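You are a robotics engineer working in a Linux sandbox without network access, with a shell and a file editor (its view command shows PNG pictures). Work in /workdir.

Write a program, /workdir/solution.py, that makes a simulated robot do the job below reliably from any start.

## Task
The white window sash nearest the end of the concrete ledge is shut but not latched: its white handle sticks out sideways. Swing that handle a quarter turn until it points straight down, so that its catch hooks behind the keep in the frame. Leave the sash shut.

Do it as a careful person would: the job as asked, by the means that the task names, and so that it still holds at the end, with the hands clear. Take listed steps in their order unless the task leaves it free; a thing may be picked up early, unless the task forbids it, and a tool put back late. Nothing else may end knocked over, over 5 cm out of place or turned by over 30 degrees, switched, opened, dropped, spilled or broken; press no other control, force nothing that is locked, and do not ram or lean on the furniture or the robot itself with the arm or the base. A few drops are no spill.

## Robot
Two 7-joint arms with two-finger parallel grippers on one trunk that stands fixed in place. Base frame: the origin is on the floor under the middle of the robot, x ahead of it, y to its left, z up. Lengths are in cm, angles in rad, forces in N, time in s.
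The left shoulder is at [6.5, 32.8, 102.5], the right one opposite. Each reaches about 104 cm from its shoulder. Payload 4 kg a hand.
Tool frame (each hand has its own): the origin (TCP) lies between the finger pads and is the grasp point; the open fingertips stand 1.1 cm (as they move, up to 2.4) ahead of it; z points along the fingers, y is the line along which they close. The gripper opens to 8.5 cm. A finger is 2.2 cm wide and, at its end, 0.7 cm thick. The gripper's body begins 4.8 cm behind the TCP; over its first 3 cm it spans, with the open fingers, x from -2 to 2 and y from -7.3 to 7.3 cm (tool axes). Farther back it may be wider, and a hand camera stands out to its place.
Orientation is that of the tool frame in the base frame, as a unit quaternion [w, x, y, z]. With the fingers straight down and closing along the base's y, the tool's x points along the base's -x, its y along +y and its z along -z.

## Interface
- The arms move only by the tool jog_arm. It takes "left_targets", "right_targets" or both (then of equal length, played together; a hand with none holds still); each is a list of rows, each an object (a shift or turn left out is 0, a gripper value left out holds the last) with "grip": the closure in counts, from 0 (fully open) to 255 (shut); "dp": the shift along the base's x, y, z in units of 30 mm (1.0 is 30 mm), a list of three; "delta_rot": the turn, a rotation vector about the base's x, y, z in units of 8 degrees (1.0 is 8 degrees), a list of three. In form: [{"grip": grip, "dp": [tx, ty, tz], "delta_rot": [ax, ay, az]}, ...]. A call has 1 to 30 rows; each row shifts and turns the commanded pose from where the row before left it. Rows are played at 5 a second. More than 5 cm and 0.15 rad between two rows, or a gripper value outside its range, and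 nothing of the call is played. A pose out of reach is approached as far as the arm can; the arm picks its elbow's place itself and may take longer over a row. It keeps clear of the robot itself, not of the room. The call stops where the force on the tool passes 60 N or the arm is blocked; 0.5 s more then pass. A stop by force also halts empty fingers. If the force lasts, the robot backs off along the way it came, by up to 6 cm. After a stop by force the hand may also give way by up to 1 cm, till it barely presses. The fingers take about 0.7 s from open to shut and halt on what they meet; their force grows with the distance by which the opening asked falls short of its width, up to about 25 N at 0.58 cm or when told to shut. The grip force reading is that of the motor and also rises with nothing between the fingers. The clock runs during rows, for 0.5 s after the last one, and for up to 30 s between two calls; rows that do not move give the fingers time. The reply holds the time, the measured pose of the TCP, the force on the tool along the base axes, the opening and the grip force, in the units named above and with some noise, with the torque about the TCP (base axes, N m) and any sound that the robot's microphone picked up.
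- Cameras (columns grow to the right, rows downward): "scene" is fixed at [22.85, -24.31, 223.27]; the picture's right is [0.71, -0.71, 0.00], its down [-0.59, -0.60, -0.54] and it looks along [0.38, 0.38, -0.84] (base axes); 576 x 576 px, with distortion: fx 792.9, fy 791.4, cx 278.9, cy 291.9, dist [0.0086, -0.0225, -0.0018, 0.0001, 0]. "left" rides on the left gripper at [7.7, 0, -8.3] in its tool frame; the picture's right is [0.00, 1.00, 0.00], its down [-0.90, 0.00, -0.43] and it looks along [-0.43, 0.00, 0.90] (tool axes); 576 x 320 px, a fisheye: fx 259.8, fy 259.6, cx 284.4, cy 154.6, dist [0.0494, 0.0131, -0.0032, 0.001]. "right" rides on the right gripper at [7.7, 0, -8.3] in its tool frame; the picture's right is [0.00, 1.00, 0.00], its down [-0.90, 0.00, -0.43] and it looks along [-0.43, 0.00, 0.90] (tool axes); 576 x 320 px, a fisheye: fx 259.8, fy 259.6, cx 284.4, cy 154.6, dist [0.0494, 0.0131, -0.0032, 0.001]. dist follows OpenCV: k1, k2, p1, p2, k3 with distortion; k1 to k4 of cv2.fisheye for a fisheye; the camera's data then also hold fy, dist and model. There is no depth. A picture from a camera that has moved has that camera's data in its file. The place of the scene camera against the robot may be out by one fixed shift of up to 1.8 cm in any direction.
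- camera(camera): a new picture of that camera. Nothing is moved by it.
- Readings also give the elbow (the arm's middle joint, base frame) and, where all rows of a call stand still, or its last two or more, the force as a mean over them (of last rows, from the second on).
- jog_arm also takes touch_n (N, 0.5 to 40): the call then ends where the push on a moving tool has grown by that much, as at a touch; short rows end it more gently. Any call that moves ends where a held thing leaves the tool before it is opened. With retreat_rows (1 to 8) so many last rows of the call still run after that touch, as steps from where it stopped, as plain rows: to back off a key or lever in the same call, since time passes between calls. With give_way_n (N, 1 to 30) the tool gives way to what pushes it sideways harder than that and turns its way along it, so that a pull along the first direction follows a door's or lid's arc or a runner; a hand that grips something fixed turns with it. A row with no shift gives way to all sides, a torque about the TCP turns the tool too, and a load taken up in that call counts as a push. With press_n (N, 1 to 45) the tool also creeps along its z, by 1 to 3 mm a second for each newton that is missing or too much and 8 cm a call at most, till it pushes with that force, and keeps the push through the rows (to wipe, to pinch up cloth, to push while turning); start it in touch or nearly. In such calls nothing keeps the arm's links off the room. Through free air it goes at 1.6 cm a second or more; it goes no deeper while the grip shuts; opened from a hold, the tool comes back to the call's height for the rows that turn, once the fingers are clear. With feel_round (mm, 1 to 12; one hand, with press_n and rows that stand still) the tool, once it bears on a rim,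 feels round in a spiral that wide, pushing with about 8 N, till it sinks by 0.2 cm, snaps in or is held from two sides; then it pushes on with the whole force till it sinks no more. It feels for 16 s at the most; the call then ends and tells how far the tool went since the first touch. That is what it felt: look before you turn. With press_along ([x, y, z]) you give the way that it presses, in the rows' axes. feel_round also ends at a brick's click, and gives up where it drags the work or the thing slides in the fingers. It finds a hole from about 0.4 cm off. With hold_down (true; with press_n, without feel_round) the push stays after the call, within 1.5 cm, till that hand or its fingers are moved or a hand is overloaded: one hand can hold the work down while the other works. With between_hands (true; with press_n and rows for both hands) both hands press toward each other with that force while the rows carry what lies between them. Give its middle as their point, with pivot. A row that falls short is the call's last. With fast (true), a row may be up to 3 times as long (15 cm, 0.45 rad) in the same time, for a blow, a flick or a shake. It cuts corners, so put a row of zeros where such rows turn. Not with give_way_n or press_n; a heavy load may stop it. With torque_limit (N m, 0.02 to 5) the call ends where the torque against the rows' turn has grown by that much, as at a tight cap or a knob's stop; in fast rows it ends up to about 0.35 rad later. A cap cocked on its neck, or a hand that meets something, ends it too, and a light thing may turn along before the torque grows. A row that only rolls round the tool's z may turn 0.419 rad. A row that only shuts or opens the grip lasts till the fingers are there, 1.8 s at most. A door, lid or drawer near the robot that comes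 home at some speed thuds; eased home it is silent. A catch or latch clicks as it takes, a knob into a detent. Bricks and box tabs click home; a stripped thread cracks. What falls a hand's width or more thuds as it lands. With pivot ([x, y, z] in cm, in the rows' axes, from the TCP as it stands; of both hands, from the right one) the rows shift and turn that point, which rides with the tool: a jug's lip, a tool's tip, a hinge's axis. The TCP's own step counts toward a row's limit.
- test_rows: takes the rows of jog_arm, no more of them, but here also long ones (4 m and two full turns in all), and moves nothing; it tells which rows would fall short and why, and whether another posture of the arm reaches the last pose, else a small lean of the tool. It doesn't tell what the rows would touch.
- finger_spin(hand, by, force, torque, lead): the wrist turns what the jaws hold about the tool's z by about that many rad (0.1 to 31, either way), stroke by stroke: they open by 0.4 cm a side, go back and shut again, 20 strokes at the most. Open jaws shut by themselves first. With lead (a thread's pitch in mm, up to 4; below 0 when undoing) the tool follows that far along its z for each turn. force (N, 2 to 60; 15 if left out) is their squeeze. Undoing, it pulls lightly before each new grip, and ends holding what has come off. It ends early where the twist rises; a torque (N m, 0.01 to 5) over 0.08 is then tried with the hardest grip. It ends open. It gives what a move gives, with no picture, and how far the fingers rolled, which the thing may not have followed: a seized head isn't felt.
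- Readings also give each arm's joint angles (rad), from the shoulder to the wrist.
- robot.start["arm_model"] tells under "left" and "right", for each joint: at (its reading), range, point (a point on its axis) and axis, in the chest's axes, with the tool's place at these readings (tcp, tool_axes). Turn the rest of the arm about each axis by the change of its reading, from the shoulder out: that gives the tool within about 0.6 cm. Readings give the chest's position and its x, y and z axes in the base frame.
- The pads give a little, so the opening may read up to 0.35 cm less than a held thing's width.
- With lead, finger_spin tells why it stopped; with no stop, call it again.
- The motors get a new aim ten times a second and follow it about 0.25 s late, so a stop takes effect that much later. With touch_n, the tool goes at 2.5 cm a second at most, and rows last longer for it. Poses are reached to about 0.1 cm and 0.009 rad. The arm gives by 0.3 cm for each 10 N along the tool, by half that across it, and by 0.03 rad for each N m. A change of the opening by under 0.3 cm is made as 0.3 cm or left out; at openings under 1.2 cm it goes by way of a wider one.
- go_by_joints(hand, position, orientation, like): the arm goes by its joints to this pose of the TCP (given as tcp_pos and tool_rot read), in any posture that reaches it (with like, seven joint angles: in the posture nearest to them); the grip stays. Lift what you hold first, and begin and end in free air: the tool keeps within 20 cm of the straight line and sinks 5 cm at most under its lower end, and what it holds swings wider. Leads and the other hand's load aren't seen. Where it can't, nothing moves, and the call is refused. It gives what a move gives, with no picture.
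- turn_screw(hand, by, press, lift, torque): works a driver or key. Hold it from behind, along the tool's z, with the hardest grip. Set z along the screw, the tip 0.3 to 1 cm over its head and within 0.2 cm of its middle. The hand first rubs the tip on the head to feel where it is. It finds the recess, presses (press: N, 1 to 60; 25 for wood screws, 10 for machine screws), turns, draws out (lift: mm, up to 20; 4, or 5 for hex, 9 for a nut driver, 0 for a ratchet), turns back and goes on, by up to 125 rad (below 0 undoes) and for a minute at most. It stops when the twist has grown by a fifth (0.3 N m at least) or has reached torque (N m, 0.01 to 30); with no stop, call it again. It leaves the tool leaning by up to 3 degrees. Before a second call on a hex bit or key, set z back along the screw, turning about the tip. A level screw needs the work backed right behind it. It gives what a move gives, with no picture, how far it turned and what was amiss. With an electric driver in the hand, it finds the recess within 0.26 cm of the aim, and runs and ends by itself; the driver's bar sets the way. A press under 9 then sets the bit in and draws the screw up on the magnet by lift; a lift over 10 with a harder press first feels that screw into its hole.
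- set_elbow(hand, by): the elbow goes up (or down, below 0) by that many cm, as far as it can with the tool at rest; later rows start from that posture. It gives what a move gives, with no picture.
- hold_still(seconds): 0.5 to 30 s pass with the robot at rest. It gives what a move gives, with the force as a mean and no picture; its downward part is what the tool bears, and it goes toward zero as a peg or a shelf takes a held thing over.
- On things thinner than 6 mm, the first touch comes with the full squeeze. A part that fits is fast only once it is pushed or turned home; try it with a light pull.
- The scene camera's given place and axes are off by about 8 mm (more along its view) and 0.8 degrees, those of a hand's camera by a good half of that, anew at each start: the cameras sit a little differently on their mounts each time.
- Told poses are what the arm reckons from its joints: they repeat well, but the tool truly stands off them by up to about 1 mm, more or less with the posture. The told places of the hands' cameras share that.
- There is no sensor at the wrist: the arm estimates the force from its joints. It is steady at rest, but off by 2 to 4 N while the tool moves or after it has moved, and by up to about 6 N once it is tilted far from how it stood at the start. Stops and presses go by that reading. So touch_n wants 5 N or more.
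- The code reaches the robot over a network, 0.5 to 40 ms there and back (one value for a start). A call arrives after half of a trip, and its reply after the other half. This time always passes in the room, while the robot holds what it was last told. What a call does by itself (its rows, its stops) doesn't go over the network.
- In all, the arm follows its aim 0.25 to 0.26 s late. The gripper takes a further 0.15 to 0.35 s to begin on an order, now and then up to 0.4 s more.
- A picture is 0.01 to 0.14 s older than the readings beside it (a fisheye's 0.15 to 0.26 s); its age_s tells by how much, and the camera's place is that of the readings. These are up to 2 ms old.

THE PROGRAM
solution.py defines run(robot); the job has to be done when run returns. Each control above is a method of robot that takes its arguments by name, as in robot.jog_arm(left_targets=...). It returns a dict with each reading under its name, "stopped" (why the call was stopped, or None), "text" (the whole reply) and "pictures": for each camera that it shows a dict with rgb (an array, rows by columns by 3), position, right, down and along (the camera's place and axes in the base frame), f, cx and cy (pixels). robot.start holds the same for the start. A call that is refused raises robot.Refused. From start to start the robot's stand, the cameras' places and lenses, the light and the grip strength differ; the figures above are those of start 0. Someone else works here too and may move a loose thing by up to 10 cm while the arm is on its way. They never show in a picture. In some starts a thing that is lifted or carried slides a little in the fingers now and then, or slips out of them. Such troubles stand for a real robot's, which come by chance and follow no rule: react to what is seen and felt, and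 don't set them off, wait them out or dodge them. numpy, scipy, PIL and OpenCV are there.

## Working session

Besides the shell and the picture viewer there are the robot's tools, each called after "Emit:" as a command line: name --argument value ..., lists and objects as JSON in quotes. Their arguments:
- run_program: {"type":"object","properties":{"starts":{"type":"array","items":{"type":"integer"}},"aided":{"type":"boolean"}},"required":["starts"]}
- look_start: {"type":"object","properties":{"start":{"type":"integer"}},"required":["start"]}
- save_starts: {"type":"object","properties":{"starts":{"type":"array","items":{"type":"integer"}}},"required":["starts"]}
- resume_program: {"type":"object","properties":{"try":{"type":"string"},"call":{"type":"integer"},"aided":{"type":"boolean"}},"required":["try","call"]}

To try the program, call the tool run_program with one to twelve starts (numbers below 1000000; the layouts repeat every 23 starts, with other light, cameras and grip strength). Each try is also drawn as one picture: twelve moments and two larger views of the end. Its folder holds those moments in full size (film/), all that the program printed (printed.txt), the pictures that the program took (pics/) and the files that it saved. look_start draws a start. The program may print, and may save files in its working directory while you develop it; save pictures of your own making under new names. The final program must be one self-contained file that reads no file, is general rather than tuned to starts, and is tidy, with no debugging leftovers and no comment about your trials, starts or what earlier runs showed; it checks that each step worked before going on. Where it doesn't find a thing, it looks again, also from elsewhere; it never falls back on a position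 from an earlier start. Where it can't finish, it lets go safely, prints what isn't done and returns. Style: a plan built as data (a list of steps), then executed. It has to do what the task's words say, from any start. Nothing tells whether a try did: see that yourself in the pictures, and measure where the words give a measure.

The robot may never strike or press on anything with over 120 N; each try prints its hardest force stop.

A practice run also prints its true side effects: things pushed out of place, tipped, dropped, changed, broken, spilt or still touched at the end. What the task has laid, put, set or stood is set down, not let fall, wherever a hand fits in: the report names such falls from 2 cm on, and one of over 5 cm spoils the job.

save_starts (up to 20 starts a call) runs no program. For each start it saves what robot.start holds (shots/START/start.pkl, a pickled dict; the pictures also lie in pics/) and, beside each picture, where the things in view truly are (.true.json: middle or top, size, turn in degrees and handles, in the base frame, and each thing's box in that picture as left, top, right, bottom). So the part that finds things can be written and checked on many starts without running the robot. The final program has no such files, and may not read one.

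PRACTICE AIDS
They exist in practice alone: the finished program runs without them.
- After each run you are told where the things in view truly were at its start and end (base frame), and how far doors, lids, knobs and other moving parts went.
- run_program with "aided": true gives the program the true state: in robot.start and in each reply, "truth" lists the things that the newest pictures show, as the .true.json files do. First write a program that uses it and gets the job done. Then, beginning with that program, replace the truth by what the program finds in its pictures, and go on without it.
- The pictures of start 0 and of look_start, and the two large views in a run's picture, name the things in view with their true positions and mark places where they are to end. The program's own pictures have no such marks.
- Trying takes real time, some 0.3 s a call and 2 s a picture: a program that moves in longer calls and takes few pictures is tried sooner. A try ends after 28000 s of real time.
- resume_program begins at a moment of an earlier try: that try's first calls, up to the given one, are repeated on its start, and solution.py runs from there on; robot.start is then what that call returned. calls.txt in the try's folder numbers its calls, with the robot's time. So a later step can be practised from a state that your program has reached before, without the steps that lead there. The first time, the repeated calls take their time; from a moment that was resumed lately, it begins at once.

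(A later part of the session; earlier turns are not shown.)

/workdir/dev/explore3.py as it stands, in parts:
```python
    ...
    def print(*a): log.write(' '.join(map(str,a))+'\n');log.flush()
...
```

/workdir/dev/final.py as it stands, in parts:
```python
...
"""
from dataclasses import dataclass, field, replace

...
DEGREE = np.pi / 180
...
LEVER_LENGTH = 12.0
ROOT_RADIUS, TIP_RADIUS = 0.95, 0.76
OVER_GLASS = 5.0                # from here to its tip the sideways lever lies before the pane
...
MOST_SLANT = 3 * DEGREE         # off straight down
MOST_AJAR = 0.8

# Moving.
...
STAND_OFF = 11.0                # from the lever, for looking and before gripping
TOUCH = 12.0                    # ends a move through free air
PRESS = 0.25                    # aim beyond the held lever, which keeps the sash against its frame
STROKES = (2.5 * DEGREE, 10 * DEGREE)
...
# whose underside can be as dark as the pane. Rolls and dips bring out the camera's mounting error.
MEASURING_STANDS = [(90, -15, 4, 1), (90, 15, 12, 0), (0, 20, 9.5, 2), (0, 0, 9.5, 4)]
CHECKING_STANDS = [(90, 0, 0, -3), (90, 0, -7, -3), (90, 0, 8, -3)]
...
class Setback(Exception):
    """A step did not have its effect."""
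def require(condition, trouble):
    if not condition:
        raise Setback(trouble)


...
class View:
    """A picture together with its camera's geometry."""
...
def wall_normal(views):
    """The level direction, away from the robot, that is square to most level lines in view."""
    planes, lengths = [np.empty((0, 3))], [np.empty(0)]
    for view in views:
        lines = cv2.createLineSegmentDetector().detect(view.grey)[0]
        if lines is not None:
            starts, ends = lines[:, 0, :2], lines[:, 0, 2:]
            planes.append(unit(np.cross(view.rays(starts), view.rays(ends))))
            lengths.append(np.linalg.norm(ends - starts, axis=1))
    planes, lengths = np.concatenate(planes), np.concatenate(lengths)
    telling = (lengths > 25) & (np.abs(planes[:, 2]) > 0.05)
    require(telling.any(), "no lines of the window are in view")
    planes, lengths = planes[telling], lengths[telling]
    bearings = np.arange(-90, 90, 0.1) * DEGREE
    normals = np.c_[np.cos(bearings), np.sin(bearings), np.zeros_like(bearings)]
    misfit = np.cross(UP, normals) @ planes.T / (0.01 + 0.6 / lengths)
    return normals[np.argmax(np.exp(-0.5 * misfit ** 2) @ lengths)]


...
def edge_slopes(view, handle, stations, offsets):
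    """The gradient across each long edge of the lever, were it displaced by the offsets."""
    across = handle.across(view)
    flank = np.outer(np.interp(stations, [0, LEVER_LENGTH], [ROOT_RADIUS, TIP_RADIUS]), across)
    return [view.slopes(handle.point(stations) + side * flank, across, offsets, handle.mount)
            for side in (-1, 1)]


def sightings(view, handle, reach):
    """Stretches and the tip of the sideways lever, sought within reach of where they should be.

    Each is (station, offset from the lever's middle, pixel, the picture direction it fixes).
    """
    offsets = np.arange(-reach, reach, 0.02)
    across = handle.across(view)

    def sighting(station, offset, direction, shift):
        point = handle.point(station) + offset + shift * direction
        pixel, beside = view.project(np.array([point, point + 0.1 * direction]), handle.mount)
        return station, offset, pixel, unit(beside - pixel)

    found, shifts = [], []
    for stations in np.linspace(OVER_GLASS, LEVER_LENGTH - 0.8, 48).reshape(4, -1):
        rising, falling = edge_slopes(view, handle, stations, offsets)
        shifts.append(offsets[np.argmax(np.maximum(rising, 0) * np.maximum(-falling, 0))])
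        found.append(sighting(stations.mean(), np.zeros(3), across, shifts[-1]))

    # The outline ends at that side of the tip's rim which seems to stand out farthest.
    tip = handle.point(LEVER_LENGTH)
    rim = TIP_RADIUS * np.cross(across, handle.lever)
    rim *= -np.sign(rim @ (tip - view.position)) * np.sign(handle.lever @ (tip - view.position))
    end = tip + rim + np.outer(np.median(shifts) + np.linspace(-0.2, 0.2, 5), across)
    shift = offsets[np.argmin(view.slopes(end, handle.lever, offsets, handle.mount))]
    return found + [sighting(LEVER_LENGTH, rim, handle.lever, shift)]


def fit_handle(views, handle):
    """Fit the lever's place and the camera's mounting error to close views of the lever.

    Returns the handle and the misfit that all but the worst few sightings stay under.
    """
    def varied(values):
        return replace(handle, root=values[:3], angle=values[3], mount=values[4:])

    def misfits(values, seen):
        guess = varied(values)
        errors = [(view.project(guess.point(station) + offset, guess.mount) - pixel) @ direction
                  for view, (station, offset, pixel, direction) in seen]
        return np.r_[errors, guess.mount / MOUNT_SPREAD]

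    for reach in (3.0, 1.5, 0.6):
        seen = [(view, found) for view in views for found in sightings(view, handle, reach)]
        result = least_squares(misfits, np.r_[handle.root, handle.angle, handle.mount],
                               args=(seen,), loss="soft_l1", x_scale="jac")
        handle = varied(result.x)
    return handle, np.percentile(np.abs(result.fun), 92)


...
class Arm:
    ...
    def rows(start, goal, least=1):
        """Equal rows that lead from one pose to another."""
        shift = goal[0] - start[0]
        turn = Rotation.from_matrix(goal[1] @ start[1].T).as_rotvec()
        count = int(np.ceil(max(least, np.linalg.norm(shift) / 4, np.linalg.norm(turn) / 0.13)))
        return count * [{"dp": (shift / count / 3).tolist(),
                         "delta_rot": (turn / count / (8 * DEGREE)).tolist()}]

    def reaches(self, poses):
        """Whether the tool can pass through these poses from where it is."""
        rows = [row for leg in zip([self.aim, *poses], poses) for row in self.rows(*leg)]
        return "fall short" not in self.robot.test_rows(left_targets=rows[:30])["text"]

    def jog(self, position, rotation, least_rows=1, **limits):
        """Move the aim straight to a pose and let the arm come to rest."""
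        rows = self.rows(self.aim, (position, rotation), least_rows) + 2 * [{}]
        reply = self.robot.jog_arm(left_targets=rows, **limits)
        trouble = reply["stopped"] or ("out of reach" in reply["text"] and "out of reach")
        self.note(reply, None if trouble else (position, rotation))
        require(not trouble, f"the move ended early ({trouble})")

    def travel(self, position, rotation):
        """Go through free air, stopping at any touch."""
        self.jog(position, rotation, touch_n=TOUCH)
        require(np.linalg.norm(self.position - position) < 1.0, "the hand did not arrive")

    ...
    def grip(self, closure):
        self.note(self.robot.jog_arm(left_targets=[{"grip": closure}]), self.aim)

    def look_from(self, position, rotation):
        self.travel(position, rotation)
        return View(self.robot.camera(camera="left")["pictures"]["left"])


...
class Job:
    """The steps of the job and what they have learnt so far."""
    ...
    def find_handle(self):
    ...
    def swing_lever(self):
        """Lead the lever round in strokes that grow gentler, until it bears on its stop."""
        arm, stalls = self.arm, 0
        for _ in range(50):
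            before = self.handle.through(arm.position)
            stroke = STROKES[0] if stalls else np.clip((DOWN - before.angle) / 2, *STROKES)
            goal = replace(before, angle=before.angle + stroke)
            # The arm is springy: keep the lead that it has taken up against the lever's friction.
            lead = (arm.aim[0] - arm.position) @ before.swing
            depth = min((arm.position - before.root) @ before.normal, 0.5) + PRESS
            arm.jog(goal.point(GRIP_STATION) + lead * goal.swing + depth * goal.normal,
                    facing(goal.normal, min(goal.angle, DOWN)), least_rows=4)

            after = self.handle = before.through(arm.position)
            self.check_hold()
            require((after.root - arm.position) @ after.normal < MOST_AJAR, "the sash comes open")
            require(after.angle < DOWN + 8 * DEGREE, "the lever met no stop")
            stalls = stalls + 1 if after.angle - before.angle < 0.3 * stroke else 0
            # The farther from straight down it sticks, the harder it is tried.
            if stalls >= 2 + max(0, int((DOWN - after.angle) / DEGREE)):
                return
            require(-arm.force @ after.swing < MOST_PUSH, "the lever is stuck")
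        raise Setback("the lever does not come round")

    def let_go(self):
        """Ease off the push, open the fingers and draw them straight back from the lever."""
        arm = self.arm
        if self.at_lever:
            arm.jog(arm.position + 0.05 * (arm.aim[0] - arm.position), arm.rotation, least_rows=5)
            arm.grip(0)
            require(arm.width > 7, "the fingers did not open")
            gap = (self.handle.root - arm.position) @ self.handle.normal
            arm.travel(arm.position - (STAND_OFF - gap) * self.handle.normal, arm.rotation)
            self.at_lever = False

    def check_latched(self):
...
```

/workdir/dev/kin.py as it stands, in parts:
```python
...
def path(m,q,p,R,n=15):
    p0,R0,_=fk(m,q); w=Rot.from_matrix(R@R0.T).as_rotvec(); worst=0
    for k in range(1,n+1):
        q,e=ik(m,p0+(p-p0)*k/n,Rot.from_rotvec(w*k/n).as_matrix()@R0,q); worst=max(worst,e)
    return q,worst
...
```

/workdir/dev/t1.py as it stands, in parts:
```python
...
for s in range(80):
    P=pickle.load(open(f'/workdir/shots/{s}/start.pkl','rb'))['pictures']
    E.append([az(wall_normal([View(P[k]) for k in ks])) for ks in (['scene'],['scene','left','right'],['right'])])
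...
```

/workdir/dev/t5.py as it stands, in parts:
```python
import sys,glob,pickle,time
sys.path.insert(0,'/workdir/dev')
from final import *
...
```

```bash
cd /workdir && python - <<'EOF'
s=open('dev/final.py').read()
def rep(a,b):
    global s
    assert s.count(a)==1,(s.count(a),a)
    s=s.replace(a,b)
rep("ROOT_RADIUS, TIP_RADIUS = 0.95, 0.76","ROOT_RADIUS, TIP_RADIUS = 0.98, 0.78")
rep("""        rising, falling = edge_slopes(view, handle, stations, offsets)
        shifts.append(offsets[np.argmax(np.maximum(rising, 0) * np.maximum(-falling, 0))])
""","""        upper, lower = edge_slopes(view, handle, stations, offsets)
        # Both edges tell the lever from other things; the lit upper one tells its exact place.
        rough = offsets[np.argmax(np.maximum(upper, 0) * np.maximum(-lower, 0))]
        shifts.append(offsets[np.argmax(upper * (np.abs(offsets - rough) < 0.4))])
""")
rep("root=values[:3], angle=values[3], mount=values[4:]","root=values[:3], mount=values[3:]")
rep("np.r_[handle.root, handle.angle, handle.mount]","np.r_[handle.root, handle.mount]")
rep("(90, 15, 12, 0), (0, 20, 9.5, 2), (0, 0, 9.5, 4)","(90, 15, 9, 0), (0, 20, 8, 2), (0, 0, 8, 4)")
rep("PRESS = 0.25 ","PRESS = 0.45 ")
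open('dev/final.py','w').write(s)
EOF
cat dev/final.py dev/tail.py > solution.py && python -c "import solution"
```

```text
(no output)
```

Emit:
run_program --starts '[1,3,5,6,10,38,43,46,61,67,74,52]' --aided true

```text
start 1: the program ran to its end; ended at 132 s after 45 calls; force stops 0; side effects: none; picture: runs/014_start1/film.png
truly, at the start (base frame, cm): left window handle middle [78.2, 3.4, 138.8], turned to 90.0 degrees (shut 0.0, open 90.0)
truly, at the end (base frame, cm): left window handle middle [75.2, 0.5, 134.7], turned to 0.0 degrees (shut 0.0, open 90.0)
truly, parts that move: left window handle turns from 0 (shut) to 90 (open) degrees: 90 at the start, -0 to 90 on the way, 0 at the end; right window handle turns from 0 (shut) to 90 (open) degrees: 0 at the start, 0 to 0 on the way, 0 at the end; left window sash turns from 0 (shut) to 80 (open) degrees: 0 at the start, 0 to 0 on the way, 0 at the end
Done: the handle points straight down and the sash is shut.

start 3: the program ran to its end; ended at 121 s after 44 calls; force stops 0; side effects: none; picture: runs/014_start3/film.png
truly, at the start (base frame, cm): left window handle middle [71.1, -3.6, 138.8], turned to 90.0 degrees (shut 0.0, open 90.0)
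truly, at the end (base frame, cm): left window handle middle [68.2, -6.6, 134.7], turned to 0.0 degrees (shut 0.0, open 90.0)
truly, parts that move: left window handle turns from 0 (shut) to 90 (open) degrees: 90 at the start, -0 to 90 on the way, 0 at the end; right window handle turns from 0 (shut) to 90 (open) degrees: 0 at the start, 0 to 0 on the way, 0 at the end; left window sash turns from 0 (shut) to 80 (open) degrees: 0 at the start, 0 to 0 on the way, 0 at the end
Done: the handle points straight down and the sash is shut.

start 5: the program ran to its end; ended at 124 s after 45 calls; force stops 0; side effects: none; picture: runs/014_start5/film.png
truly, at the start (base frame, cm): left window handle middle [74.7, -0.1, 138.8], turned to 90.0 degrees (shut 0.0, open 90.0)
truly, at the end (base frame, cm): left window handle middle [71.7, -3.1, 134.7], turned to 0.0 degrees (shut 0.0, open 90.0)
truly, parts that move: left window handle turns from 0 (shut) to 90 (open) degrees: 90 at the start, -0 to 90 on the way, 0 at the end; right window handle turns from 0 (shut) to 90 (open) degrees: 0 at the start, 0 to 0 on the way, 0 at the end; left window sash turns from 0 (shut) to 80 (open) degrees: 0 at the start, 0 to 0 on the way, 0 at the end
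Done: the handle points straight down and the sash is shut.

start 6: the program ran to its end; ended at 123 s after 44 calls; force stops 0; side effects: none; picture: runs/014_start6/film.png
truly, at the start (base frame, cm): left window handle middle [71.1, -3.6, 138.8], turned to 90.0 degrees (shut 0.0, open 90.0)
truly, at the end (base frame, cm): left window handle middle [68.1, -6.5, 134.7], turned to 0.0 degrees (shut 0.0, open 90.0)
truly, parts that move: left window handle turns from 0 (shut) to 90 (open) degrees: 90 at the start, -0 to 90 on the way, 0 at the end; right window handle turns from 0 (shut) to 90 (open) degrees: 0 at the start, 0 to 0 on the way, 0 at the end; left window sash turns from 0 (shut) to 80 (open) degrees: 0 at the start, 0 to 0.1 on the way, 0.1 at the end
Done: the handle points straight down and the sash is shut.

start 10: the program ran to its end; ended at 123 s after 44 calls; force stops 0; side effects: none; picture: runs/014_start10/film.png
truly, at the start (base frame, cm): left window handle middle [74.7, -0.1, 138.8], turned to 90.0 degrees (shut 0.0, open 90.0)
truly, at the end (base frame, cm): left window handle middle [71.7, -3.1, 134.7], turned to 0.0 degrees (shut 0.0, open 90.0)
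truly, parts that move: left window handle turns from 0 (shut) to 90 (open) degrees: 90 at the start, -0 to 90 on the way, 0 at the end; right window handle turns from 0 (shut) to 90 (open) degrees: 0 at the start, 0 to 0 on the way, 0 at the end; left window sash turns from 0 (shut) to 80 (open) degrees: 0 at the start, 0 to 0.1 on the way, 0 at the end
Done: the handle points straight down and the sash is shut.

start 38: the program ran to its end; ended at 125 s after 45 calls; force stops 0; side effects: none; picture: runs/014_start38/film.png
truly, at the start (base frame, cm): left window handle middle [74.7, -0.1, 138.8], turned to 90.0 degrees (shut 0.0, open 90.0)
truly, at the end (base frame, cm): left window handle middle [71.7, -3.1, 134.7], turned to 0.0 degrees (shut 0.0, open 90.0)
truly, parts that move: left window handle turns from 0 (shut) to 90 (open) degrees: 90 at the start, -0 to 90 on the way, 0 at the end; right window handle turns from 0 (shut) to 90 (open) degrees: 0 at the start, 0 to 0 on the way, 0 at the end; left window sash turns from 0 (shut) to 80 (open) degrees: 0 at the start, 0 to 0 on the way, 0 at the end
Done: the handle points straight down and the sash is shut.

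start 43: the program ran to its end; ended at 122 s after 44 calls; force stops 0; side effects: none; picture: runs/014_start43/film.png
truly, at the start (base frame, cm): left window handle middle [74.7, -0.1, 138.8], turned to 90.0 degrees (shut 0.0, open 90.0)
truly, at the end (base frame, cm): left window handle middle [71.7, -3.1, 134.7], turned to 0.0 degrees (shut 0.0, open 90.0)
truly, parts that move: left window handle turns from 0 (shut) to 90 (open) degrees: 90 at the start, -0 to 90 on the way, 0 at the end; right window handle turns from 0 (shut) to 90 (open) degrees: 0 at the start, 0 to 0 on the way, 0 at the end; left window sash turns from 0 (shut) to 80 (open) degrees: 0 at the start, 0 to 0 on the way, 0 at the end
Done: the handle points straight down and the sash is shut.

start 46: the program ran to its end; ended at 122 s after 44 calls; force stops 0; side effects: none; picture: runs/014_start46/film.png
truly, at the start (base frame, cm): left window handle middle [71.1, -3.6, 138.8], turned to 90.0 degrees (shut 0.0, open 90.0)
truly, at the end (base frame, cm): left window handle middle [68.2, -6.6, 134.7], turned to 0.0 degrees (shut 0.0, open 90.0)
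truly, parts that move: left window handle turns from 0 (shut) to 90 (open) degrees: 90 at the start, -0 to 90 on the way, 0 at the end; right window handle turns from 0 (shut) to 90 (open) degrees: 0 at the start, 0 to 0 on the way, 0 at the end; left window sash turns from 0 (shut) to 80 (open) degrees: 0 at the start, 0 to 0 on the way, 0 at the end
Done: the handle points straight down and the sash is shut.

start 61: the program ran to its end; ended at 123 s after 45 calls; force stops 0; side effects: none; picture: runs/014_start61/film.png
truly, at the start (base frame, cm): left window handle middle [74.7, -0.1, 138.8], turned to 90.0 degrees (shut 0.0, open 90.0)
truly, at the end (base frame, cm): left window handle middle [71.7, -3.1, 134.7], turned to 0.0 degrees (shut 0.0, open 90.0)
truly, parts that move: left window handle turns from 0 (shut) to 90 (open) degrees: 90 at the start, -0 to 90 on the way, 0 at the end; right window handle turns from 0 (shut) to 90 (open) degrees: 0 at the start, 0 to 0 on the way, 0 at the end; left window sash turns from 0 (shut) to 80 (open) degrees: 0 at the start, 0 to 0.1 on the way, 0 at the end
Done: the handle points straight down and the sash is shut.

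start 67: the program ran to its end; ended at 124 s after 45 calls; force stops 0; side effects: none; picture: runs/014_start67/film.png
truly, at the start (base frame, cm): left window handle middle [74.7, -0.1, 138.8], turned to 90.0 degrees (shut 0.0, open 90.0)
truly, at the end (base frame, cm): left window handle middle [71.7, -3.0, 134.7], turned to 0.0 degrees (shut 0.0, open 90.0)
truly, parts that move: left window handle turns from 0 (shut) to 90 (open) degrees: 90 at the start, -0 to 90 on the way, 0 at the end; right window handle turns from 0 (shut) to 90 (open) degrees: 0 at the start, 0 to 0 on the way, 0 at the end; left window sash turns from 0 (shut) to 80 (open) degrees: 0 at the start, 0 to 0 on the way, 0 at the end
Done: the handle points straight down and the sash is shut.

start 74: the program ran to its end; ended at 123 s after 44 calls; force stops 0; side effects: none; picture: runs/014_start74/film.png
truly, at the start (base frame, cm): left window handle middle [74.7, -0.1, 138.8], turned to 90.0 degrees (shut 0.0, open 90.0)
truly, at the end (base frame, cm): left window handle middle [71.7, -3.1, 134.7], turned to 0.0 degrees (shut 0.0, open 90.0)
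truly, parts that move: left window handle turns from 0 (shut) to 90 (open) degrees: 90 at the start, -0 to 90 on the way, 0 at the end; right window handle turns from 0 (shut) to 90 (open) degrees: 0 at the start, 0 to 0 on the way, 0 at the end; left window sash turns from 0 (shut) to 80 (open) degrees: 0 at the start, 0 to 0 on the way, 0 at the end
Done: the handle points straight down and the sash is shut.

start 52: the program ran to its end; ended at 121 s after 44 calls; force stops 0; side effects: none; picture: runs/014_start52/film.png
truly, at the start (base frame, cm): left window handle middle [71.1, -3.6, 138.8], turned to 90.0 degrees (shut 0.0, open 90.0)
truly, at the end (base frame, cm): left window handle middle [68.2, -6.6, 134.7], turned to 0.0 degrees (shut 0.0, open 90.0)
truly, parts that move: left window handle turns from 0 (shut) to 90 (open) degrees: 90 at the start, -0 to 90 on the way, 0 at the end; right window handle turns from 0 (shut) to 90 (open) degrees: 0 at the start, 0 to 0 on the way, 0 at the end; left window sash turns from 0 (shut) to 80 (open) degrees: 0 at the start, 0 to 0 on the way, 0 at the end
Done: the handle points straight down and the sash is shut.
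```

```bash
cd /workdir && for d in runs/014*; do echo $d $(grep '##' $d/log.txt | sed 's/array//g; s/##//'); done; grep -l heard runs/014*/log.txt; cut -c1-170 runs/014_start6/log.txt | tail -n +13; cut -c1-170 runs/014_start1/log.txt | tail -n +13
```

```text
runs/014_start1 search_lever (([ 0.38, -0.4 , 0.68]), 'contrast 0.192', 'az 0.40') 0.3s fit_handle (([-0.04, 0.19, -0.1 ]), 'ang 0.0 misfit 0.78', ([0.17, 0.16, 0.23]), ([-0.12, 0.26, -0.32])) 0.2s read_lever ang 90.0 ajar 0.55 clarity 3.99 0.6s
runs/014_start10 search_lever (([-0.42, 1.61, -0.04]), 'contrast 0.198', 'az -0.20') 0.3s fit_handle (([ 0.2 , 0.07, -0.02]), 'ang 0.0 misfit 1.20', ([-0.38, -0.13, -0.82]), ([ 0.07, -0.2 , -0.07])) 0.2s read_lever ang 90.0 ajar 0.35 clarity 3.47 0.6s
runs/014_start3 search_lever (([ 0.26, -1.33, -0.42]), 'contrast 0.207', 'az -0.00') 0.3s fit_handle (([-0. , 0.08, -0.06]), 'ang 0.0 misfit 0.66', ([ 0.57, -0.51, -0.15]), ([ 0.17, 0.26, -0.18])) 0.3s read_lever ang 90.0 ajar 0.20 clarity 4.58 0.6s
runs/014_start38 search_lever (([-0.46, -1.29, 0.8 ]), 'contrast 0.227', 'az 0.10') 0.3s fit_handle (([-0.06, -0. , 0.03]), 'ang 0.0 misfit 0.50', ([-0.09, -0.11, 0.01]), ([ 0.07, -0. , -0.22])) 0.3s read_lever ang 90.0 ajar 0.50 clarity 4.58 0.6s
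runs/014_start43 search_lever (([ 0.22, -1.43, 0.76]), 'contrast 0.195', 'az 0.60') 0.3s fit_handle (([ 0.14, 0.15, -0.18]), 'ang 0.0 misfit 0.67', ([0.05, 0.23, 0.22]), ([-0.17, 0.08, -0.19])) 0.3s read_lever ang 90.0 ajar 0.55 clarity 4.17 0.6s
runs/014_start46 search_lever (([ 0.09, -0.32, 0.77]), 'contrast 0.272', 'az -0.10') 0.3s fit_handle (([-0.03, 0.18, -0.06]), 'ang 0.0 misfit 0.56', ([-0.04, 0.03, -0.24]), ([-0.04, 0.01, -0.22])) 0.2s read_lever ang 90.0 ajar 0.10 clarity 4.53 0.6s
runs/014_start5 search_lever (([ 1.12, -0.43, -0.08]), 'contrast 0.239', 'az -0.00') 0.3s fit_handle (([ 0.03, 0.14, -0.26]), 'ang 0.0 misfit 0.73', ([0.33, 0.01, 0.28]), ([-0.03, 0.23, -0.29])) 0.2s read_lever ang 90.0 ajar 0.50 clarity 4.10 0.6s
runs/014_start52 search_lever (([ 0.35, -1.18, 0.28]), 'contrast 0.163', 'az 0.30') 0.3s fit_handle (([-0.05, 0.3 , -0.07]), 'ang 0.0 misfit 0.75', ([ 0.55, -0.05, -0.3 ]), ([ 0.03, 0.26, -0.17])) 0.3s read_lever ang 90.0 ajar 0.40 clarity 4.35 0.6s
runs/014_start6 search_lever (([-0.23, 0.72, 0.34]), 'contrast 0.238', 'az 0.50') 0.3s fit_handle (([ 0. , 0.25, -0.14]), 'ang 0.0 misfit 0.88', ([-0.01, 0.13, -0.33]), ([-0.11, -0.01, -0.5 ])) 0.2s read_lever ang 90.0 ajar 0.55 clarity 4.68 0.6s
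runs/014_start61 search_lever (([-0.78, -1.27, 0.35]), 'contrast 0.224', 'az 0.60') 0.3s fit_handle (([ 0. , 0.36, -0.27]), 'ang 0.0 misfit 0.73', ([-0.33, -0.01, 0.22]), ([-0. , -0.09, -0.24])) 0.3s read_lever ang 90.0 ajar 0.75 clarity 4.47 0.6s
runs/014_start67 search_lever (([-0.26, -1.25, 1.46]), 'contrast 0.203', 'az 0.20') 0.3s fit_handle (([ 0.1 , 0.29, -0.17]), 'ang 0.0 misfit 0.65', ([-0.16, 0.43, 0.19]), ([-0.23, -0.02, -0.24])) 0.3s read_lever ang 90.0 ajar 0.75 clarity 4.46 0.6s
runs/014_start74 search_lever (([ 0.24, -0.29, 0.3 ]), 'contrast 0.198', 'az -0.20') 0.4s fit_handle (([ 0.02, 0.16, -0.04]), 'ang 0.0 misfit 0.47', ([ 0.28, 0.05, -0.09]), ([-0.05, 0.14, -0.17])) 0.2s read_lever ang 90.5 ajar 0.15 clarity 4.55 0.6s
runs/014_start38/log.txt
runs/014_start52/log.txt
53.1 None [  9.29 -15.15  -0.24] F [ 1.2  1.2 -0.4] w 8.51 [90.0] [ 2.3 -0.9  1.2  1.6  1.6  0.4  0.8] [ 30.  56. 129.] []
58.5 None [ 9.45 -4.14 -0.3 ] F [ 0.21  0.92 -1.9 ] w 8.51 [90.0] [ 2.7 -0.9  1.4  1.3  1.6  0.4  1. ] [ 36.  47. 128.] []
60.7 None [ 9.46 -4.2  -0.02] F [1.56 1.13 0.5 ] w 1.65 [90.0] [ 2.7 -0.9  1.4  1.3  1.6  0.4  1. ] [ 36.  47. 128.] []
62.4 None [ 9.38 -4.16 -1.15] F [ 1.63 -4.31  7.5 ] w 1.68 [83.0] [ 2.7 -0.9  1.4  1.3  1.7  0.4  0.7] [ 36.  48. 128.] []
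64.2 None [ 9.14 -4.14 -2.42] F [ 4.38 -0.42 10.8 ] w 1.68 [75.1] [ 2.7 -1.   1.4  1.4  1.8  0.4  0.5] [ 37.  48. 127.] []
65.9 None [ 8.65 -4.16 -3.8 ] F [ 4.95 -0.42 13.8 ] w 1.65 [66.2] [ 2.7 -1.   1.3  1.4  2.   0.4  0.3] [ 38.  48. 125.] []
67.6 None [ 7.91 -4.14 -5.17] F [ 7.   -0.49 13.4 ] w 1.65 [56.7] [ 2.7 -1.1  1.3  1.5  2.1  0.5  0.1] [ 39.  48. 123.] []
69.3 None [ 6.96 -4.13 -6.42] F [ 6.79 -2.4  13.6 ] w 1.65 [47.3] [ 2.7 -1.1  1.2  1.5  2.1  0.6 -0.1] [ 41.  48. 121.] []
71.0 None [ 5.79 -4.12 -7.49] F [ 9.97 -2.76 13.3 ] w 1.65 [37.8] [ 2.7 -1.2  1.2  1.6  2.2  0.7 -0.3] [ 42.  47. 118.] []
72.8 None [ 4.42 -4.14 -8.33] F [11.81 -1.34 11.7 ] w 1.65 [27.9] [ 2.8 -1.2  1.1  1.6  2.3  0.7 -0.4] [ 43.  46. 117.] []
74.5 None [ 2.98 -4.14 -8.97] F [12.73 -3.11 10.6 ] w 1.65 [18.3] [ 2.8 -1.3  1.1  1.6  2.3  0.8 -0.6] [ 45.  45. 115.] []
76.2 None [ 1.61 -4.13 -9.32] F [14.92 -5.16  5.3 ] w 1.65 [9.7] [ 2.9 -1.3  1.   1.6  2.4  0.9 -0.7] [ 45.  43. 114.] []
78.0 None [ 0.85 -4.1  -9.43] F [14.35 -4.03  4.9 ] w 1.65 [5.2] [ 2.9 -1.3  1.   1.7  2.4  0.9 -0.8] [ 46.  42. 113.] []
79.7 None [ 0.44 -4.12 -9.45] F [12.94 -4.74  4.6 ] w 1.65 [2.6] [ 2.9 -1.3  1.   1.7  2.4  0.9 -0.9] [ 46.  42. 113.] []
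81.4 None [ 0.05 -4.12 -9.45] F [15.13 -6.08  2.8 ] w 1.65 [0.4] [ 2.9 -1.3  1.   1.7  2.4  1.  -0.9] [ 46.  42. 113.] []
83.1 None [-0.01 -4.12 -9.45] F [17.54 -7.64  1.8 ] w 1.65 [-0.0] [ 2.9 -1.3  1.   1.7  2.4  1.  -0.9] [ 46.  41. 112.] []
84.9 None [-0.01 -4.12 -9.45] F [21.57 -6.29  2.4 ] w 1.65 [-0.0] [ 2.9 -1.3  1.   1.7  2.4  1.  -0.9] [ 46.  41. 112.] []
86.8 None [ 0.01 -4.22 -9.45] F [2.9  1.91 1.9 ] w 1.65 [-0.0] [ 2.9 -1.3  1.   1.7  2.4  1.  -0.9] [ 46.  41. 112.] []
88.5 None [-0.07 -4.16 -9.53] F [0.14 2.69 0.  ] w 8.48 [0.0] [ 2.9 -1.3  1.   1.7  2.4  1.  -0.9] [ 46.  41. 112.] []
93.8 None [ -0.13 -15.16  -9.61] F [ 0.28  2.4  -1.2 ] w 8.48 [0.0] [ 2.7 -1.3  0.9  2.   2.3  1.1 -1. ] [ 43.  49. 113.] []
97.3 None [ -0.04 -15.17  -3.23] F [ 0.92  2.19 -1.7 ] w 8.48 [0.0] [ 2.7 -1.2  0.8  1.8  2.1  1.1 -0.9] [ 42.  48. 117.] []
101.0 None [ -7.03 -15.12  -3.25] F [ 1.13  1.98 -1.7 ] w 8.48 [0.0] [ 2.8 -1.1  0.8  1.9  2.2  1.2 -1. ] [ 42.  44. 120.] []
108.0 None [  7.98 -15.2   -3.26] F [-0.42  1.84 -2.1 ] w 8.48 [0.0] [ 2.6 -1.3  0.8  1.7  2.   1.  -0.6] [ 42.  52. 114.] []
## read_lever ang 90.0 ajar 0.55 clarity 4.68 0.6s
123.4 None [  6.66 -49.68  -5.99] F [ 0.57  3.25 -2.  ] w 8.48 [0.0] [ 2.  -1.4  0.1  2.1  1.3  1.2 -0.6] [ 23.  71. 108.] []
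60.0 None [  9.36 -15.16  -0.13] F [0.35 1.2  0.9 ] w 8.53 [90.0] [-0.7  1.1 -2.   1.3  1.3  0.5  1.5] [ 34.  58. 122.] []
65.3 None [ 9.34 -4.21 -0.19] F [0.99 0.99 0.7 ] w 8.53 [90.0] [-0.4  1.1 -1.9  1.   1.3  0.5  1.6] [ 40.  48. 122.] []
67.0 None [ 9.35 -4.21 -0.02] F [1.41 0.   1.4 ] w 1.63 [90.0] [-0.4  1.1 -1.9  1.   1.3  0.5  1.6] [ 40.  48. 122.] []
68.7 None [ 9.26 -4.18 -0.88] F [ 3.96 -2.26 10.8 ] w 1.77 [84.7] [-0.4  1.1 -1.9  1.   1.3  0.5  1.4] [ 40.  48. 122.] []
70.4 None [ 9.07 -4.18 -2.22] F [ 4.17 -0.49 13.4 ] w 1.67 [76.4] [-0.4  1.1 -1.9  1.1  1.3  0.4  1.3] [ 40.  49. 122.] []
72.1 None [ 8.61 -4.16 -3.64] F [ 6.08 -0.99 14.6 ] w 1.63 [67.3] [-0.4  1.1 -1.8  1.1  1.4  0.4  1. ] [ 39.  50. 122.] []
73.9 None [ 7.86 -4.16 -5.07] F [ 7.21 -1.7  16.  ] w 1.63 [57.4] [-0.5  1.1 -1.7  1.2  1.4  0.3  0.8] [ 38.  50. 123.] []
75.6 None [ 6.89 -4.14 -6.37] F [ 9.26 -2.47 13.9 ] w 1.63 [47.5] [-0.5  1.  -1.6  1.2  1.4  0.2  0.5] [ 37.  50. 125.] []
77.3 None [ 5.76 -4.16 -7.41] F [11.88 -1.7  14.4 ] w 1.63 [38.1] [-0.5  0.9 -1.4  1.3  1.4  0.   0.1] [ 35.  49. 129.] []
79.0 None [ 4.45 -4.15 -8.28] F [13.29 -4.24 12.1 ] w 1.63 [28.5] [-0.4  0.8 -1.2  1.3  1.2 -0.1  0. ] [ 32.  46. 133.] []
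80.7 None [ 3.03 -4.16 -8.92] F [13.72 -2.26 10.  ] w 1.63 [19.0] [-0.4  0.7 -1.1  1.4  1.  -0.2 -0. ] [ 31.  44. 134.] []
82.4 None [ 1.62 -4.15 -9.26] F [12.16 -3.39  7.1 ] w 1.63 [10.3] [-0.4  0.7 -1.1  1.4  0.9 -0.2 -0.1] [ 30.  44. 135.] []
84.2 None [ 0.86 -4.14 -9.39] F [14.99 -3.54  9.  ] w 1.63 [5.5] [-0.4  0.7 -1.   1.5  0.8 -0.2 -0.1] [ 30.  43. 136.] []
85.9 None [ 0.44 -4.13 -9.4 ] F [14.35 -2.76  7.1 ] w 1.63 [3.0] [-0.4  0.7 -1.1  1.5  0.8 -0.2 -0.1] [ 30.  43. 136.] []
87.6 None [ 0.08 -4.14 -9.46] F [14.92 -4.31  5.4 ] w 1.63 [0.7] [-0.4  0.7 -1.1  1.5  0.8 -0.2 -0.2] [ 30.  43. 136.] []
89.3 None [-0.06 -4.14 -9.42] F [15.91 -1.2   5.9 ] w 1.63 [-0.0] [-0.4  0.7 -1.   1.5  0.7 -0.2 -0.2] [ 29.  42. 136.] []
91.0 None [-0.06 -4.14 -9.42] F [19.23 -0.71  5.2 ] w 1.63 [-0.0] [-0.3  0.6 -1.   1.5  0.7 -0.2 -0.2] [ 29.  42. 136.] []
92.7 None [-0.06 -4.13 -9.42] F [23.83  0.64  6.  ] w 1.63 [-0.0] [-0.3  0.6 -1.   1.5  0.7 -0.3 -0.1] [ 29.  42. 137.] []
94.7 None [-0.05 -4.14 -9.43] F [1.84 2.55 3.3 ] w 1.63 [-0.0] [-0.3  0.6 -1.   1.5  0.7 -0.3 -0.1] [ 29.  42. 137.] []
96.4 None [-0.19 -4.08 -9.5 ] F [1.34 0.07 2.2 ] w 8.47 [0.0] [-0.3  0.6 -1.   1.5  0.7 -0.3 -0.1] [ 29.  42. 137.] []
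101.7 None [ -0.24 -15.09  -9.59] F [-0.07 -0.64  0.1 ] w 8.47 [0.0] [-0.8  0.5 -1.3  1.8  0.8 -0.4 -0.3] [ 21.  48. 139.] []
105.2 None [ -0.04 -15.08  -3.19] F [0.85 0.   1.9 ] w 8.47 [0.0] [-0.8  0.7 -1.6  1.6  1.  -0.  -0.3] [ 23.  53. 136.] []
108.9 None [ -7.06 -15.09  -3.13] F [-0.21  1.06 -0.6 ] w 8.47 [0.0] [-0.8  0.4 -1.4  1.7  0.9 -0.2 -0.4] [ 17.  46. 141.] []
115.8 None [  7.91 -15.18  -3.18] F [0.14 0.42 0.6 ] w 8.47 [0.0] [-0.8  1.  -1.8  1.4  1.1  0.3 -0.1] [ 30.  58. 126.] []
## read_lever ang 90.0 ajar 0.55 clarity 3.99 0.6s
131.9 None [ -3.39 -49.72  -6.02] F [ 0.07  0.78 -1.1 ] w 8.47 [0.0] [-1.6  1.3 -2.5  2.1  0.9  0.6 -0.1] [  2.  73. 115.] []
```

```bash
cd /workdir && for s in 38 52; do grep -B4 -A2 heard runs/014_start$s/log.txt | cut -c1-200; echo; done; for s in 10 61; do cut -c1-75 runs/014_start$s/log.txt | tail -n +14 | head -21; echo; done
```

```text
76.1 None [ 1.65 -4.17 -9.14] F [15.91 -5.16  8.3 ] w 1.63 [9.9] [ 2.8 -1.3  1.1  1.6  2.2  0.7 -0.7] [ 44.  47. 115.] []
77.8 None [ 0.88 -4.15 -9.24] F [16.33 -4.88  7.1 ] w 1.63 [5.2] [ 2.8 -1.3  1.1  1.6  2.2  0.8 -0.7] [ 44.  46. 114.] []
79.6 None [ 0.55 -4.14 -9.24] F [17.68 -6.65  4.3 ] w 1.63 [2.9] [ 2.8 -1.3  1.   1.6  2.3  0.8 -0.8] [ 44.  46. 114.] []
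81.3 None [ 0.21 -4.14 -9.28] F [19.02 -6.01  5.9 ] w 1.63 [1.0] [ 2.8 -1.3  1.   1.6  2.3  0.8 -0.8] [ 45.  46. 114.] []
83.0 None [ 0.06 -4.16 -9.27] F [21.14 -6.58  4.2 ] w 1.63 [-0.0] [ 2.8 -1.3  1.   1.6  2.3  0.8 -0.8] [ 45.  45. 114.] ['heard: thud']
84.8 None [ 0.06 -4.16 -9.27] F [24.89 -4.53  5.5 ] w 1.63 [-0.0] [ 2.8 -1.3  1.   1.6  2.3  0.8 -0.8] [ 45.  45. 114.] []
86.5 None [ 0.05 -4.15 -9.27] F [28.35 -5.3   6.2 ] w 1.63 [-0.0] [ 2.8 -1.3  1.   1.6  2.3  0.8 -0.8] [ 45.  45. 114.] []

72.6 None [ 3.09 -4.02 -8.86] F [14.5  -6.43 11.2 ] w 1.64 [19.1] [ 2.8 -1.3  1.1  1.6  2.3  0.8 -0.6] [ 44.  45. 115.] []
74.3 None [ 1.62 -4.01 -9.22] F [17.18 -7.71  7.9 ] w 1.64 [9.9] [ 2.9 -1.3  1.   1.6  2.3  0.9 -0.7] [ 45.  43. 114.] []
76.0 None [ 0.86 -4.02 -9.31] F [18.1  -8.63  7.1 ] w 1.64 [5.1] [ 2.9 -1.3  1.   1.7  2.4  0.9 -0.8] [ 46.  42. 113.] []
77.8 None [ 0.44 -4.03 -9.35] F [19.02 -9.26  4.6 ] w 1.64 [2.6] [ 2.9 -1.3  1.   1.7  2.4  0.9 -0.8] [ 46.  42. 113.] []
79.5 None [ 0.04 -4.03 -9.37] F [18.03 -8.7   3.3 ] w 1.64 [0.2] [ 2.9 -1.3  1.   1.7  2.4  1.  -0.9] [ 46.  42. 113.] ['heard: thud']
81.2 None [ 0.   -4.03 -9.37] F [22.2  -8.34  4.4 ] w 1.64 [-0.0] [ 2.9 -1.3  1.   1.7  2.4  1.  -0.9] [ 46.  41. 113.] []
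82.9 None [ 0.01 -4.02 -9.37] F [25.03 -8.49  3.5 ] w 1.64 [-0.0] [ 2.9 -1.3  1.   1.7  2.4  1.  -0.9] [ 46.  41. 112.] []

58.4 None [ 9.79 -4.21 -0.17] F [-0.14 -1.84 -1.7 ] w 8.53 [90.0] [ 2.7 -1.
59.9 None [ 9.74 -4.21  0.17] F [ 1.84 -0.28  2.4 ] w 1.65 [90.0] [ 2.7 -1.
61.6 None [ 9.66 -4.13 -0.98] F [ 1.2  -8.13  6.9 ] w 1.68 [83.0] [ 2.7 -1.
63.3 None [ 9.43 -4.11 -2.28] F [ 2.9  -7.14 10.  ] w 1.65 [75.1] [ 2.7 -1.
65.0 None [ 8.92 -4.12 -3.69] F [ 4.81 -5.37 12.5 ] w 1.65 [66.4] [ 2.6 -1.
66.7 None [ 8.15 -4.12 -5.09] F [ 6.43 -5.16 12.2 ] w 1.65 [56.9] [ 2.6 -1.
68.4 None [ 7.16 -4.09 -6.36] F [ 6.36 -6.36 11.  ] w 1.65 [47.4] [ 2.6 -1.
70.1 None [ 5.95 -4.12 -7.47] F [ 9.12 -4.6  12.9 ] w 1.65 [37.5] [ 2.6 -1.
71.8 None [ 4.6  -4.09 -8.34] F [ 9.69 -5.3   9.1 ] w 1.65 [27.9] [ 2.7 -1.
73.5 None [ 3.1  -4.11 -8.97] F [12.02 -5.66  7.7 ] w 1.65 [18.2] [ 2.7 -1.
75.2 None [ 1.73 -4.09 -9.31] F [11.17 -5.23  5.6 ] w 1.65 [9.7] [ 2.7 -1.2
76.9 None [ 1.02 -4.1  -9.38] F [11.46 -7.5   3.5 ] w 1.65 [5.3] [ 2.8 -1.3
78.6 None [ 0.62 -4.1  -9.42] F [11.6  -6.08  3.6 ] w 1.65 [2.9] [ 2.8 -1.3
80.3 None [ 0.23 -4.09 -9.43] F [10.82 -6.58  1.8 ] w 1.65 [0.7] [ 2.8 -1.3
82.0 None [ 0.17 -4.09 -9.43] F [13.44 -5.94  1.4 ] w 1.65 [0.3] [ 2.8 -1.3
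83.7 None [ 0.13 -4.07 -9.42] F [15.98 -7.5   1.8 ] w 1.65 [-0.0] [ 2.8 -1.
85.6 None [ 0.13 -4.08 -9.42] F [0.  0.  0.7] w 1.65 [-0.0] [ 2.8 -1.3  1.1
87.7 None [ 0.14 -4.04 -9.47] F [-1.48 -1.2  -1.5 ] w 8.47 [0.0] [ 2.8 -1.3
93.1 None [  0.3  -15.27  -9.61] F [ 0.14 -0.42 -1.4 ] w 8.47 [0.0] [ 2.5 -
96.6 None [  0.29 -15.32  -3.11] F [ 1.06 -0.64 -2.4 ] w 8.47 [0.0] [ 2.5 -
100.3 None [ -6.59 -15.32  -3.15] F [ 0.14 -1.98 -1.3 ] w 8.47 [0.0] [ 2.6 

57.6 None [ 9.51 -4.01 -0.35] F [-7.42  1.48  2.1 ] w 8.53 [90.0] [ 2.7 -1.
59.3 None [ 9.5  -4.07 -0.04] F [-6.79  2.55  5.3 ] w 1.65 [90.0] [ 2.7 -1.
61.0 None [ 9.44 -4.07 -1.17] F [-5.16 -3.32 12.4 ] w 1.67 [83.2] [ 2.7 -1.
62.7 None [ 9.21 -4.02 -2.44] F [-2.76 -3.04 17.6 ] w 1.65 [75.5] [ 2.7 -1.
64.5 None [ 8.73 -4.02 -3.84] F [-1.13 -2.97 18.7 ] w 1.65 [66.8] [ 2.6 -1.
66.2 None [ 8.   -4.05 -5.23] F [ 0.14 -3.96 19.5 ] w 1.65 [57.6] [ 2.6 -1.
67.8 None [ 7.04 -4.03 -6.48] F [ 1.91 -3.18 19.4 ] w 1.65 [48.0] [ 2.7 -1.
69.5 None [ 5.86 -4.02 -7.6 ] F [ 3.54 -4.53 17.  ] w 1.65 [38.3] [ 2.7 -1.
71.2 None [ 4.53 -4.04 -8.47] F [ 4.67 -3.96 14.3 ] w 1.65 [28.9] [ 2.7 -1.
73.0 None [ 3.05 -4.03 -9.11] F [ 5.59 -5.73 12.6 ] w 1.65 [19.3] [ 2.7 -1.
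74.7 None [ 1.58 -4.02 -9.51] F [ 6.01 -3.89  8.7 ] w 1.65 [10.2] [ 2.8 -1.
76.4 None [ 0.81 -4.02 -9.6 ] F [ 6.22 -6.93  7.2 ] w 1.65 [5.6] [ 2.8 -1.3
78.1 None [ 0.46 -4.04 -9.63] F [ 5.44 -7.42  6.8 ] w 1.65 [3.3] [ 2.8 -1.3
79.8 None [ 0.02 -4.05 -9.66] F [ 6.58 -5.73  6.9 ] w 1.65 [0.8] [ 2.8 -1.3
81.5 None [-0.11 -4.04 -9.66] F [ 7.92 -6.51  6.  ] w 1.65 [0.1] [ 2.8 -1.3
83.2 None [-0.13 -4.03 -9.66] F [11.1  -5.73  4.8 ] w 1.65 [-0.0] [ 2.8 -1.
84.9 None [-0.13 -4.03 -9.66] F [15.27 -5.09  5.8 ] w 1.65 [-0.0] [ 2.8 -1.
86.8 None [-0.13 -4.03 -9.66] F [-4.81  1.13  3.4 ] w 1.65 [-0.0] [ 2.8 -1.
88.5 None [-0.18 -4.03 -9.68] F [-7.21  3.25  3.2 ] w 8.48 [0.0] [ 2.8 -1.3
93.8 None [ -0.28 -14.96  -9.71] F [-7.28  2.62  1.2 ] w 8.48 [0.0] [ 2.6 -
97.2 None [ -0.09 -14.96  -3.28] F [-8.41  1.34  2.8 ] w 8.48 [0.0] [ 2.6 -
```

```bash
cd /workdir && python - <<'EOF'
s=open('dev/final.py').read()
def rep(a,b):
    global s
    assert s.count(a)==1,(s.count(a),a)
    s=s.replace(a,b)
rep("from dataclasses import","from contextlib import suppress\nfrom dataclasses import")
rep("MOST_AJAR = 0.8\n","MOST_AJAR = 1.3                 # as the camera tells it; the hand tells it more finely\n")
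rep("PRESS = 0.45                    # aim beyond the held lever, which keeps the sash against its frame\nSTROKES = (2.5 * DEGREE, 10 * DEGREE)\nMOST_PUSH = 48.0\n",
"PRESS = 0.5                     # aim beyond the held lever, which keeps the sash against its frame\nMOST_DRIFT = 0.5                # of the held lever along its spindle\nSTROKES = (2.5 * DEGREE, 10 * DEGREE)\nMOST_PUSH = 48.0\n")
rep("left_targets=rows[:30]","left_targets=rows")
rep("before.normal, 0.5) + PRESS","before.normal, MOST_DRIFT) + PRESS")
rep("least_rows=4)","least_rows=8)")
rep("@ after.normal < MOST_AJAR","@ after.normal < MOST_DRIFT")
rep("stalls >= 2 + max","stalls >= 3 + max")
rep('''        arm = self.arm
        if self.at_lever:
            arm.jog(arm.position + 0.05 * (arm.aim[0] - arm.position), arm.rotation, least_rows=5)
            arm.grip(0)
            require(arm.width > 7, "the fingers did not open")
            gap = (self.handle.root - arm.position) @ self.handle.normal
            arm.travel(arm.position - (STAND_OFF - gap) * self.handle.normal, arm.rotation)
            self.at_lever = False
''','''        if not self.at_lever:
            return
        arm, normal = self.arm, self.handle.normal
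        lead = arm.aim[0] - arm.position
        with suppress(Setback):     # the fingers are to open in any case
            arm.jog(arm.position + 0.05 * lead + 0.5 * (lead @ normal) * normal, arm.rotation,
                    least_rows=6)
        arm.grip(0)
        require(arm.width > 7, "the fingers did not open")
        gap = (self.handle.root - arm.position) @ normal
        arm.travel(arm.position - (STAND_OFF - gap) * normal, arm.rotation)
        self.at_lever = False
''')
open('dev/final.py','w').write(s)
EOF
cat > dev/faults.py <<'EOF'

# fault injection: 1st attempt: no lever accepted from lookouts 0 and 1; grip lost in mid-swing;
# afterwards search from all lookouts with the lever down to see the level of false contrasts.
def EXTRA(robot, L):
    G = globals()
    count = {'search': 0, 'hold': 0}
    sl = G['search_lever']
    def search(views, normal):
        h, c = sl(views, normal); count['search'] += 1
        return h, (0 if count['search'] <= 2 or count['search'] > 3 else c)
    G['search_lever'] = search
    ch = Job.check_hold
    at = 4 + int(robot.start['pictures']['scene']['position'][0] * 100) % 7
    def hold(self):
        count['hold'] += 1
        if count['hold'] == at: raise Setback('injected slip')
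        ch(self)
    Job.check_hold = hold
    plan = Job.plan
    def after(self):
        try: self.find_handle()
        except Setback: pass
    Job.plan = lambda self: plan(self) + [('dev', lambda: after(self))]
EOF
cat dev/final.py dev/tail.py dev/faults.py > solution.py && python -c "import solution"
cat > dev/t6.py <<'EOF'
import sys,pickle
sys.path.insert(0,'/workdir/dev')
import final,inspect
from final import *
src=inspect.getsource(wall_normal).replace("return normals[np.argmax(np.exp(-0.5 * misfit ** 2) @ lengths)]","return bearings,np.exp(-0.5 * misfit ** 2) @ lengths")
exec(src)
R=[]
for s in range(80):
    P=pickle.load(open(f'/workdir/shots/{s}/start.pkl','rb'))['pictures']
    b,v=wall_normal([View(p) for p in P.values()]);k=v.argmax();o=v*(np.abs(b-b[k])>0.15)
    R.append((v[k]/o.max(),np.degrees(b[k]),np.degrees(b[o.argmax()]),s))
for r in sorted(R)[:8]:print(np.round(r,2))
print(np.median([r[0] for r in R]))
EOF
python dev/t6.py
```

```text
[  2.13 -45.3   44.9   24.  ]
[  2.43 -45.2   44.9   53.  ]
[  2.65 -44.8   45.2    0.  ]
[  2.67 -45.1   44.8   45.  ]
[  2.68 -45.    45.1   73.  ]
[  2.73 -45.7   44.6   26.  ]
[  2.91 -45.1   45.     7.  ]
[  3.22 -45.7   44.5   31.  ]
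4.4590806756577095
```

Emit:
run_program --starts '[1,6,43,52]' --aided true

```text
start 1: the program ran to its end; ended at 340 s after 96 calls; force stops 0; side effects: none; picture: runs/015_start1/film.png
truly, at the start (base frame, cm): left window handle middle [78.2, 3.4, 138.8], turned to 90.0 degrees (shut 0.0, open 90.0)
truly, at the end (base frame, cm): left window handle middle [75.2, 0.5, 134.7], turned to 0.0 degrees (shut 0.0, open 90.0); right window handle middle [27.8, -46.9, 134.7], turned to 0.0 degrees (shut 0.0, open 90.0)
truly, parts that move: left window handle turns from 0 (shut) to 90 (open) degrees: 90 at the start, -0 to 90 on the way, 0 at the end; right window handle turns from 0 (shut) to 90 (open) degrees: 0 at the start, 0 to 0 on the way, 0 at the end; left window sash turns from 0 (shut) to 80 (open) degrees: 0 at the start, 0 to 0.1 on the way, 0 at the end
Could not find the sideways handle: the move ended early (out of reach)
Could not swing the lever down: injected slip
Done: the handle points straight down and the sash is shut.

start 6: the program ran to its end; ended at 327 s after 93 calls; force stops 0; side effects: none; picture: runs/015_start6/film.png
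truly, at the start (base frame, cm): left window handle middle [71.1, -3.6, 138.8], turned to 90.0 degrees (shut 0.0, open 90.0)
truly, at the end (base frame, cm): left window handle middle [68.2, -6.6, 134.7], turned to 0.0 degrees (shut 0.0, open 90.0); right window handle middle [20.7, -54.0, 134.7], turned to 0.0 degrees (shut 0.0, open 90.0)
truly, parts that move: left window handle turns from 0 (shut) to 90 (open) degrees: 90 at the start, -0 to 90 on the way, 0 at the end; right window handle turns from 0 (shut) to 90 (open) degrees: 0 at the start, 0 to 0 on the way, 0 at the end; left window sash turns from 0 (shut) to 80 (open) degrees: 0 at the start, 0 to 0 on the way, 0 at the end
Could not swing the lever down: injected slip
Could not turn the hand toward the window: it found no way there; nothing moved
Done: the handle points straight down and the sash is shut.

start 43: the program ran to its end; ended at 430 s after 115 calls; force stops 0; side effects: none; picture: runs/015_start43/film.png
truly, at the start (base frame, cm): left window handle middle [74.7, -0.1, 138.8], turned to 90.0 degrees (shut 0.0, open 90.0)
truly, at the end (base frame, cm): left window handle middle [71.7, -3.1, 134.7], turned to 0.0 degrees (shut 0.0, open 90.0); right window handle middle [24.3, -50.5, 134.7], turned to 0.0 degrees (shut 0.0, open 90.0)
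truly, parts that move: left window handle turns from 0 (shut) to 90 (open) degrees: 90 at the start, -0 to 90 on the way, 0 at the end; right window handle turns from 0 (shut) to 90 (open) degrees: 0 at the start, 0 to 0 on the way, 0 at the end; left window sash turns from 0 (shut) to 80 (open) degrees: 0 at the start, 0 to 0.1 on the way, 0 at the end
Could not swing the lever down: injected slip
Could not swing the lever down: the move ended early (stopped in row 10 (left hand): the arm was blocked (hand on something outside); the commanded pose is now the measured one)
Done: the handle points straight down and the sash is shut.

start 52: the program ran to its end; ended at 326 s after 92 calls; force stops 0; side effects: none; picture: runs/015_start52/film.png
truly, at the start (base frame, cm): left window handle middle [71.1, -3.6, 138.8], turned to 90.0 degrees (shut 0.0, open 90.0)
truly, at the end (base frame, cm): left window handle middle [68.2, -6.6, 134.7], turned to 0.0 degrees (shut 0.0, open 90.0); right window handle middle [20.7, -54.0, 134.7], turned to 0.0 degrees (shut 0.0, open 90.0)
truly, parts that move: left window handle turns from 0 (shut) to 90 (open) degrees: 90 at the start, -0 to 90 on the way, 0 at the end; right window handle turns from 0 (shut) to 90 (open) degrees: 0 at the start, 0 to 0 on the way, 0 at the end; left window sash turns from 0 (shut) to 80 (open) degrees: 0 at the start, 0 to 0 on the way, 0 at the end
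Could not swing the lever down: injected slip
Done: the handle points straight down and the sash is shut.
```

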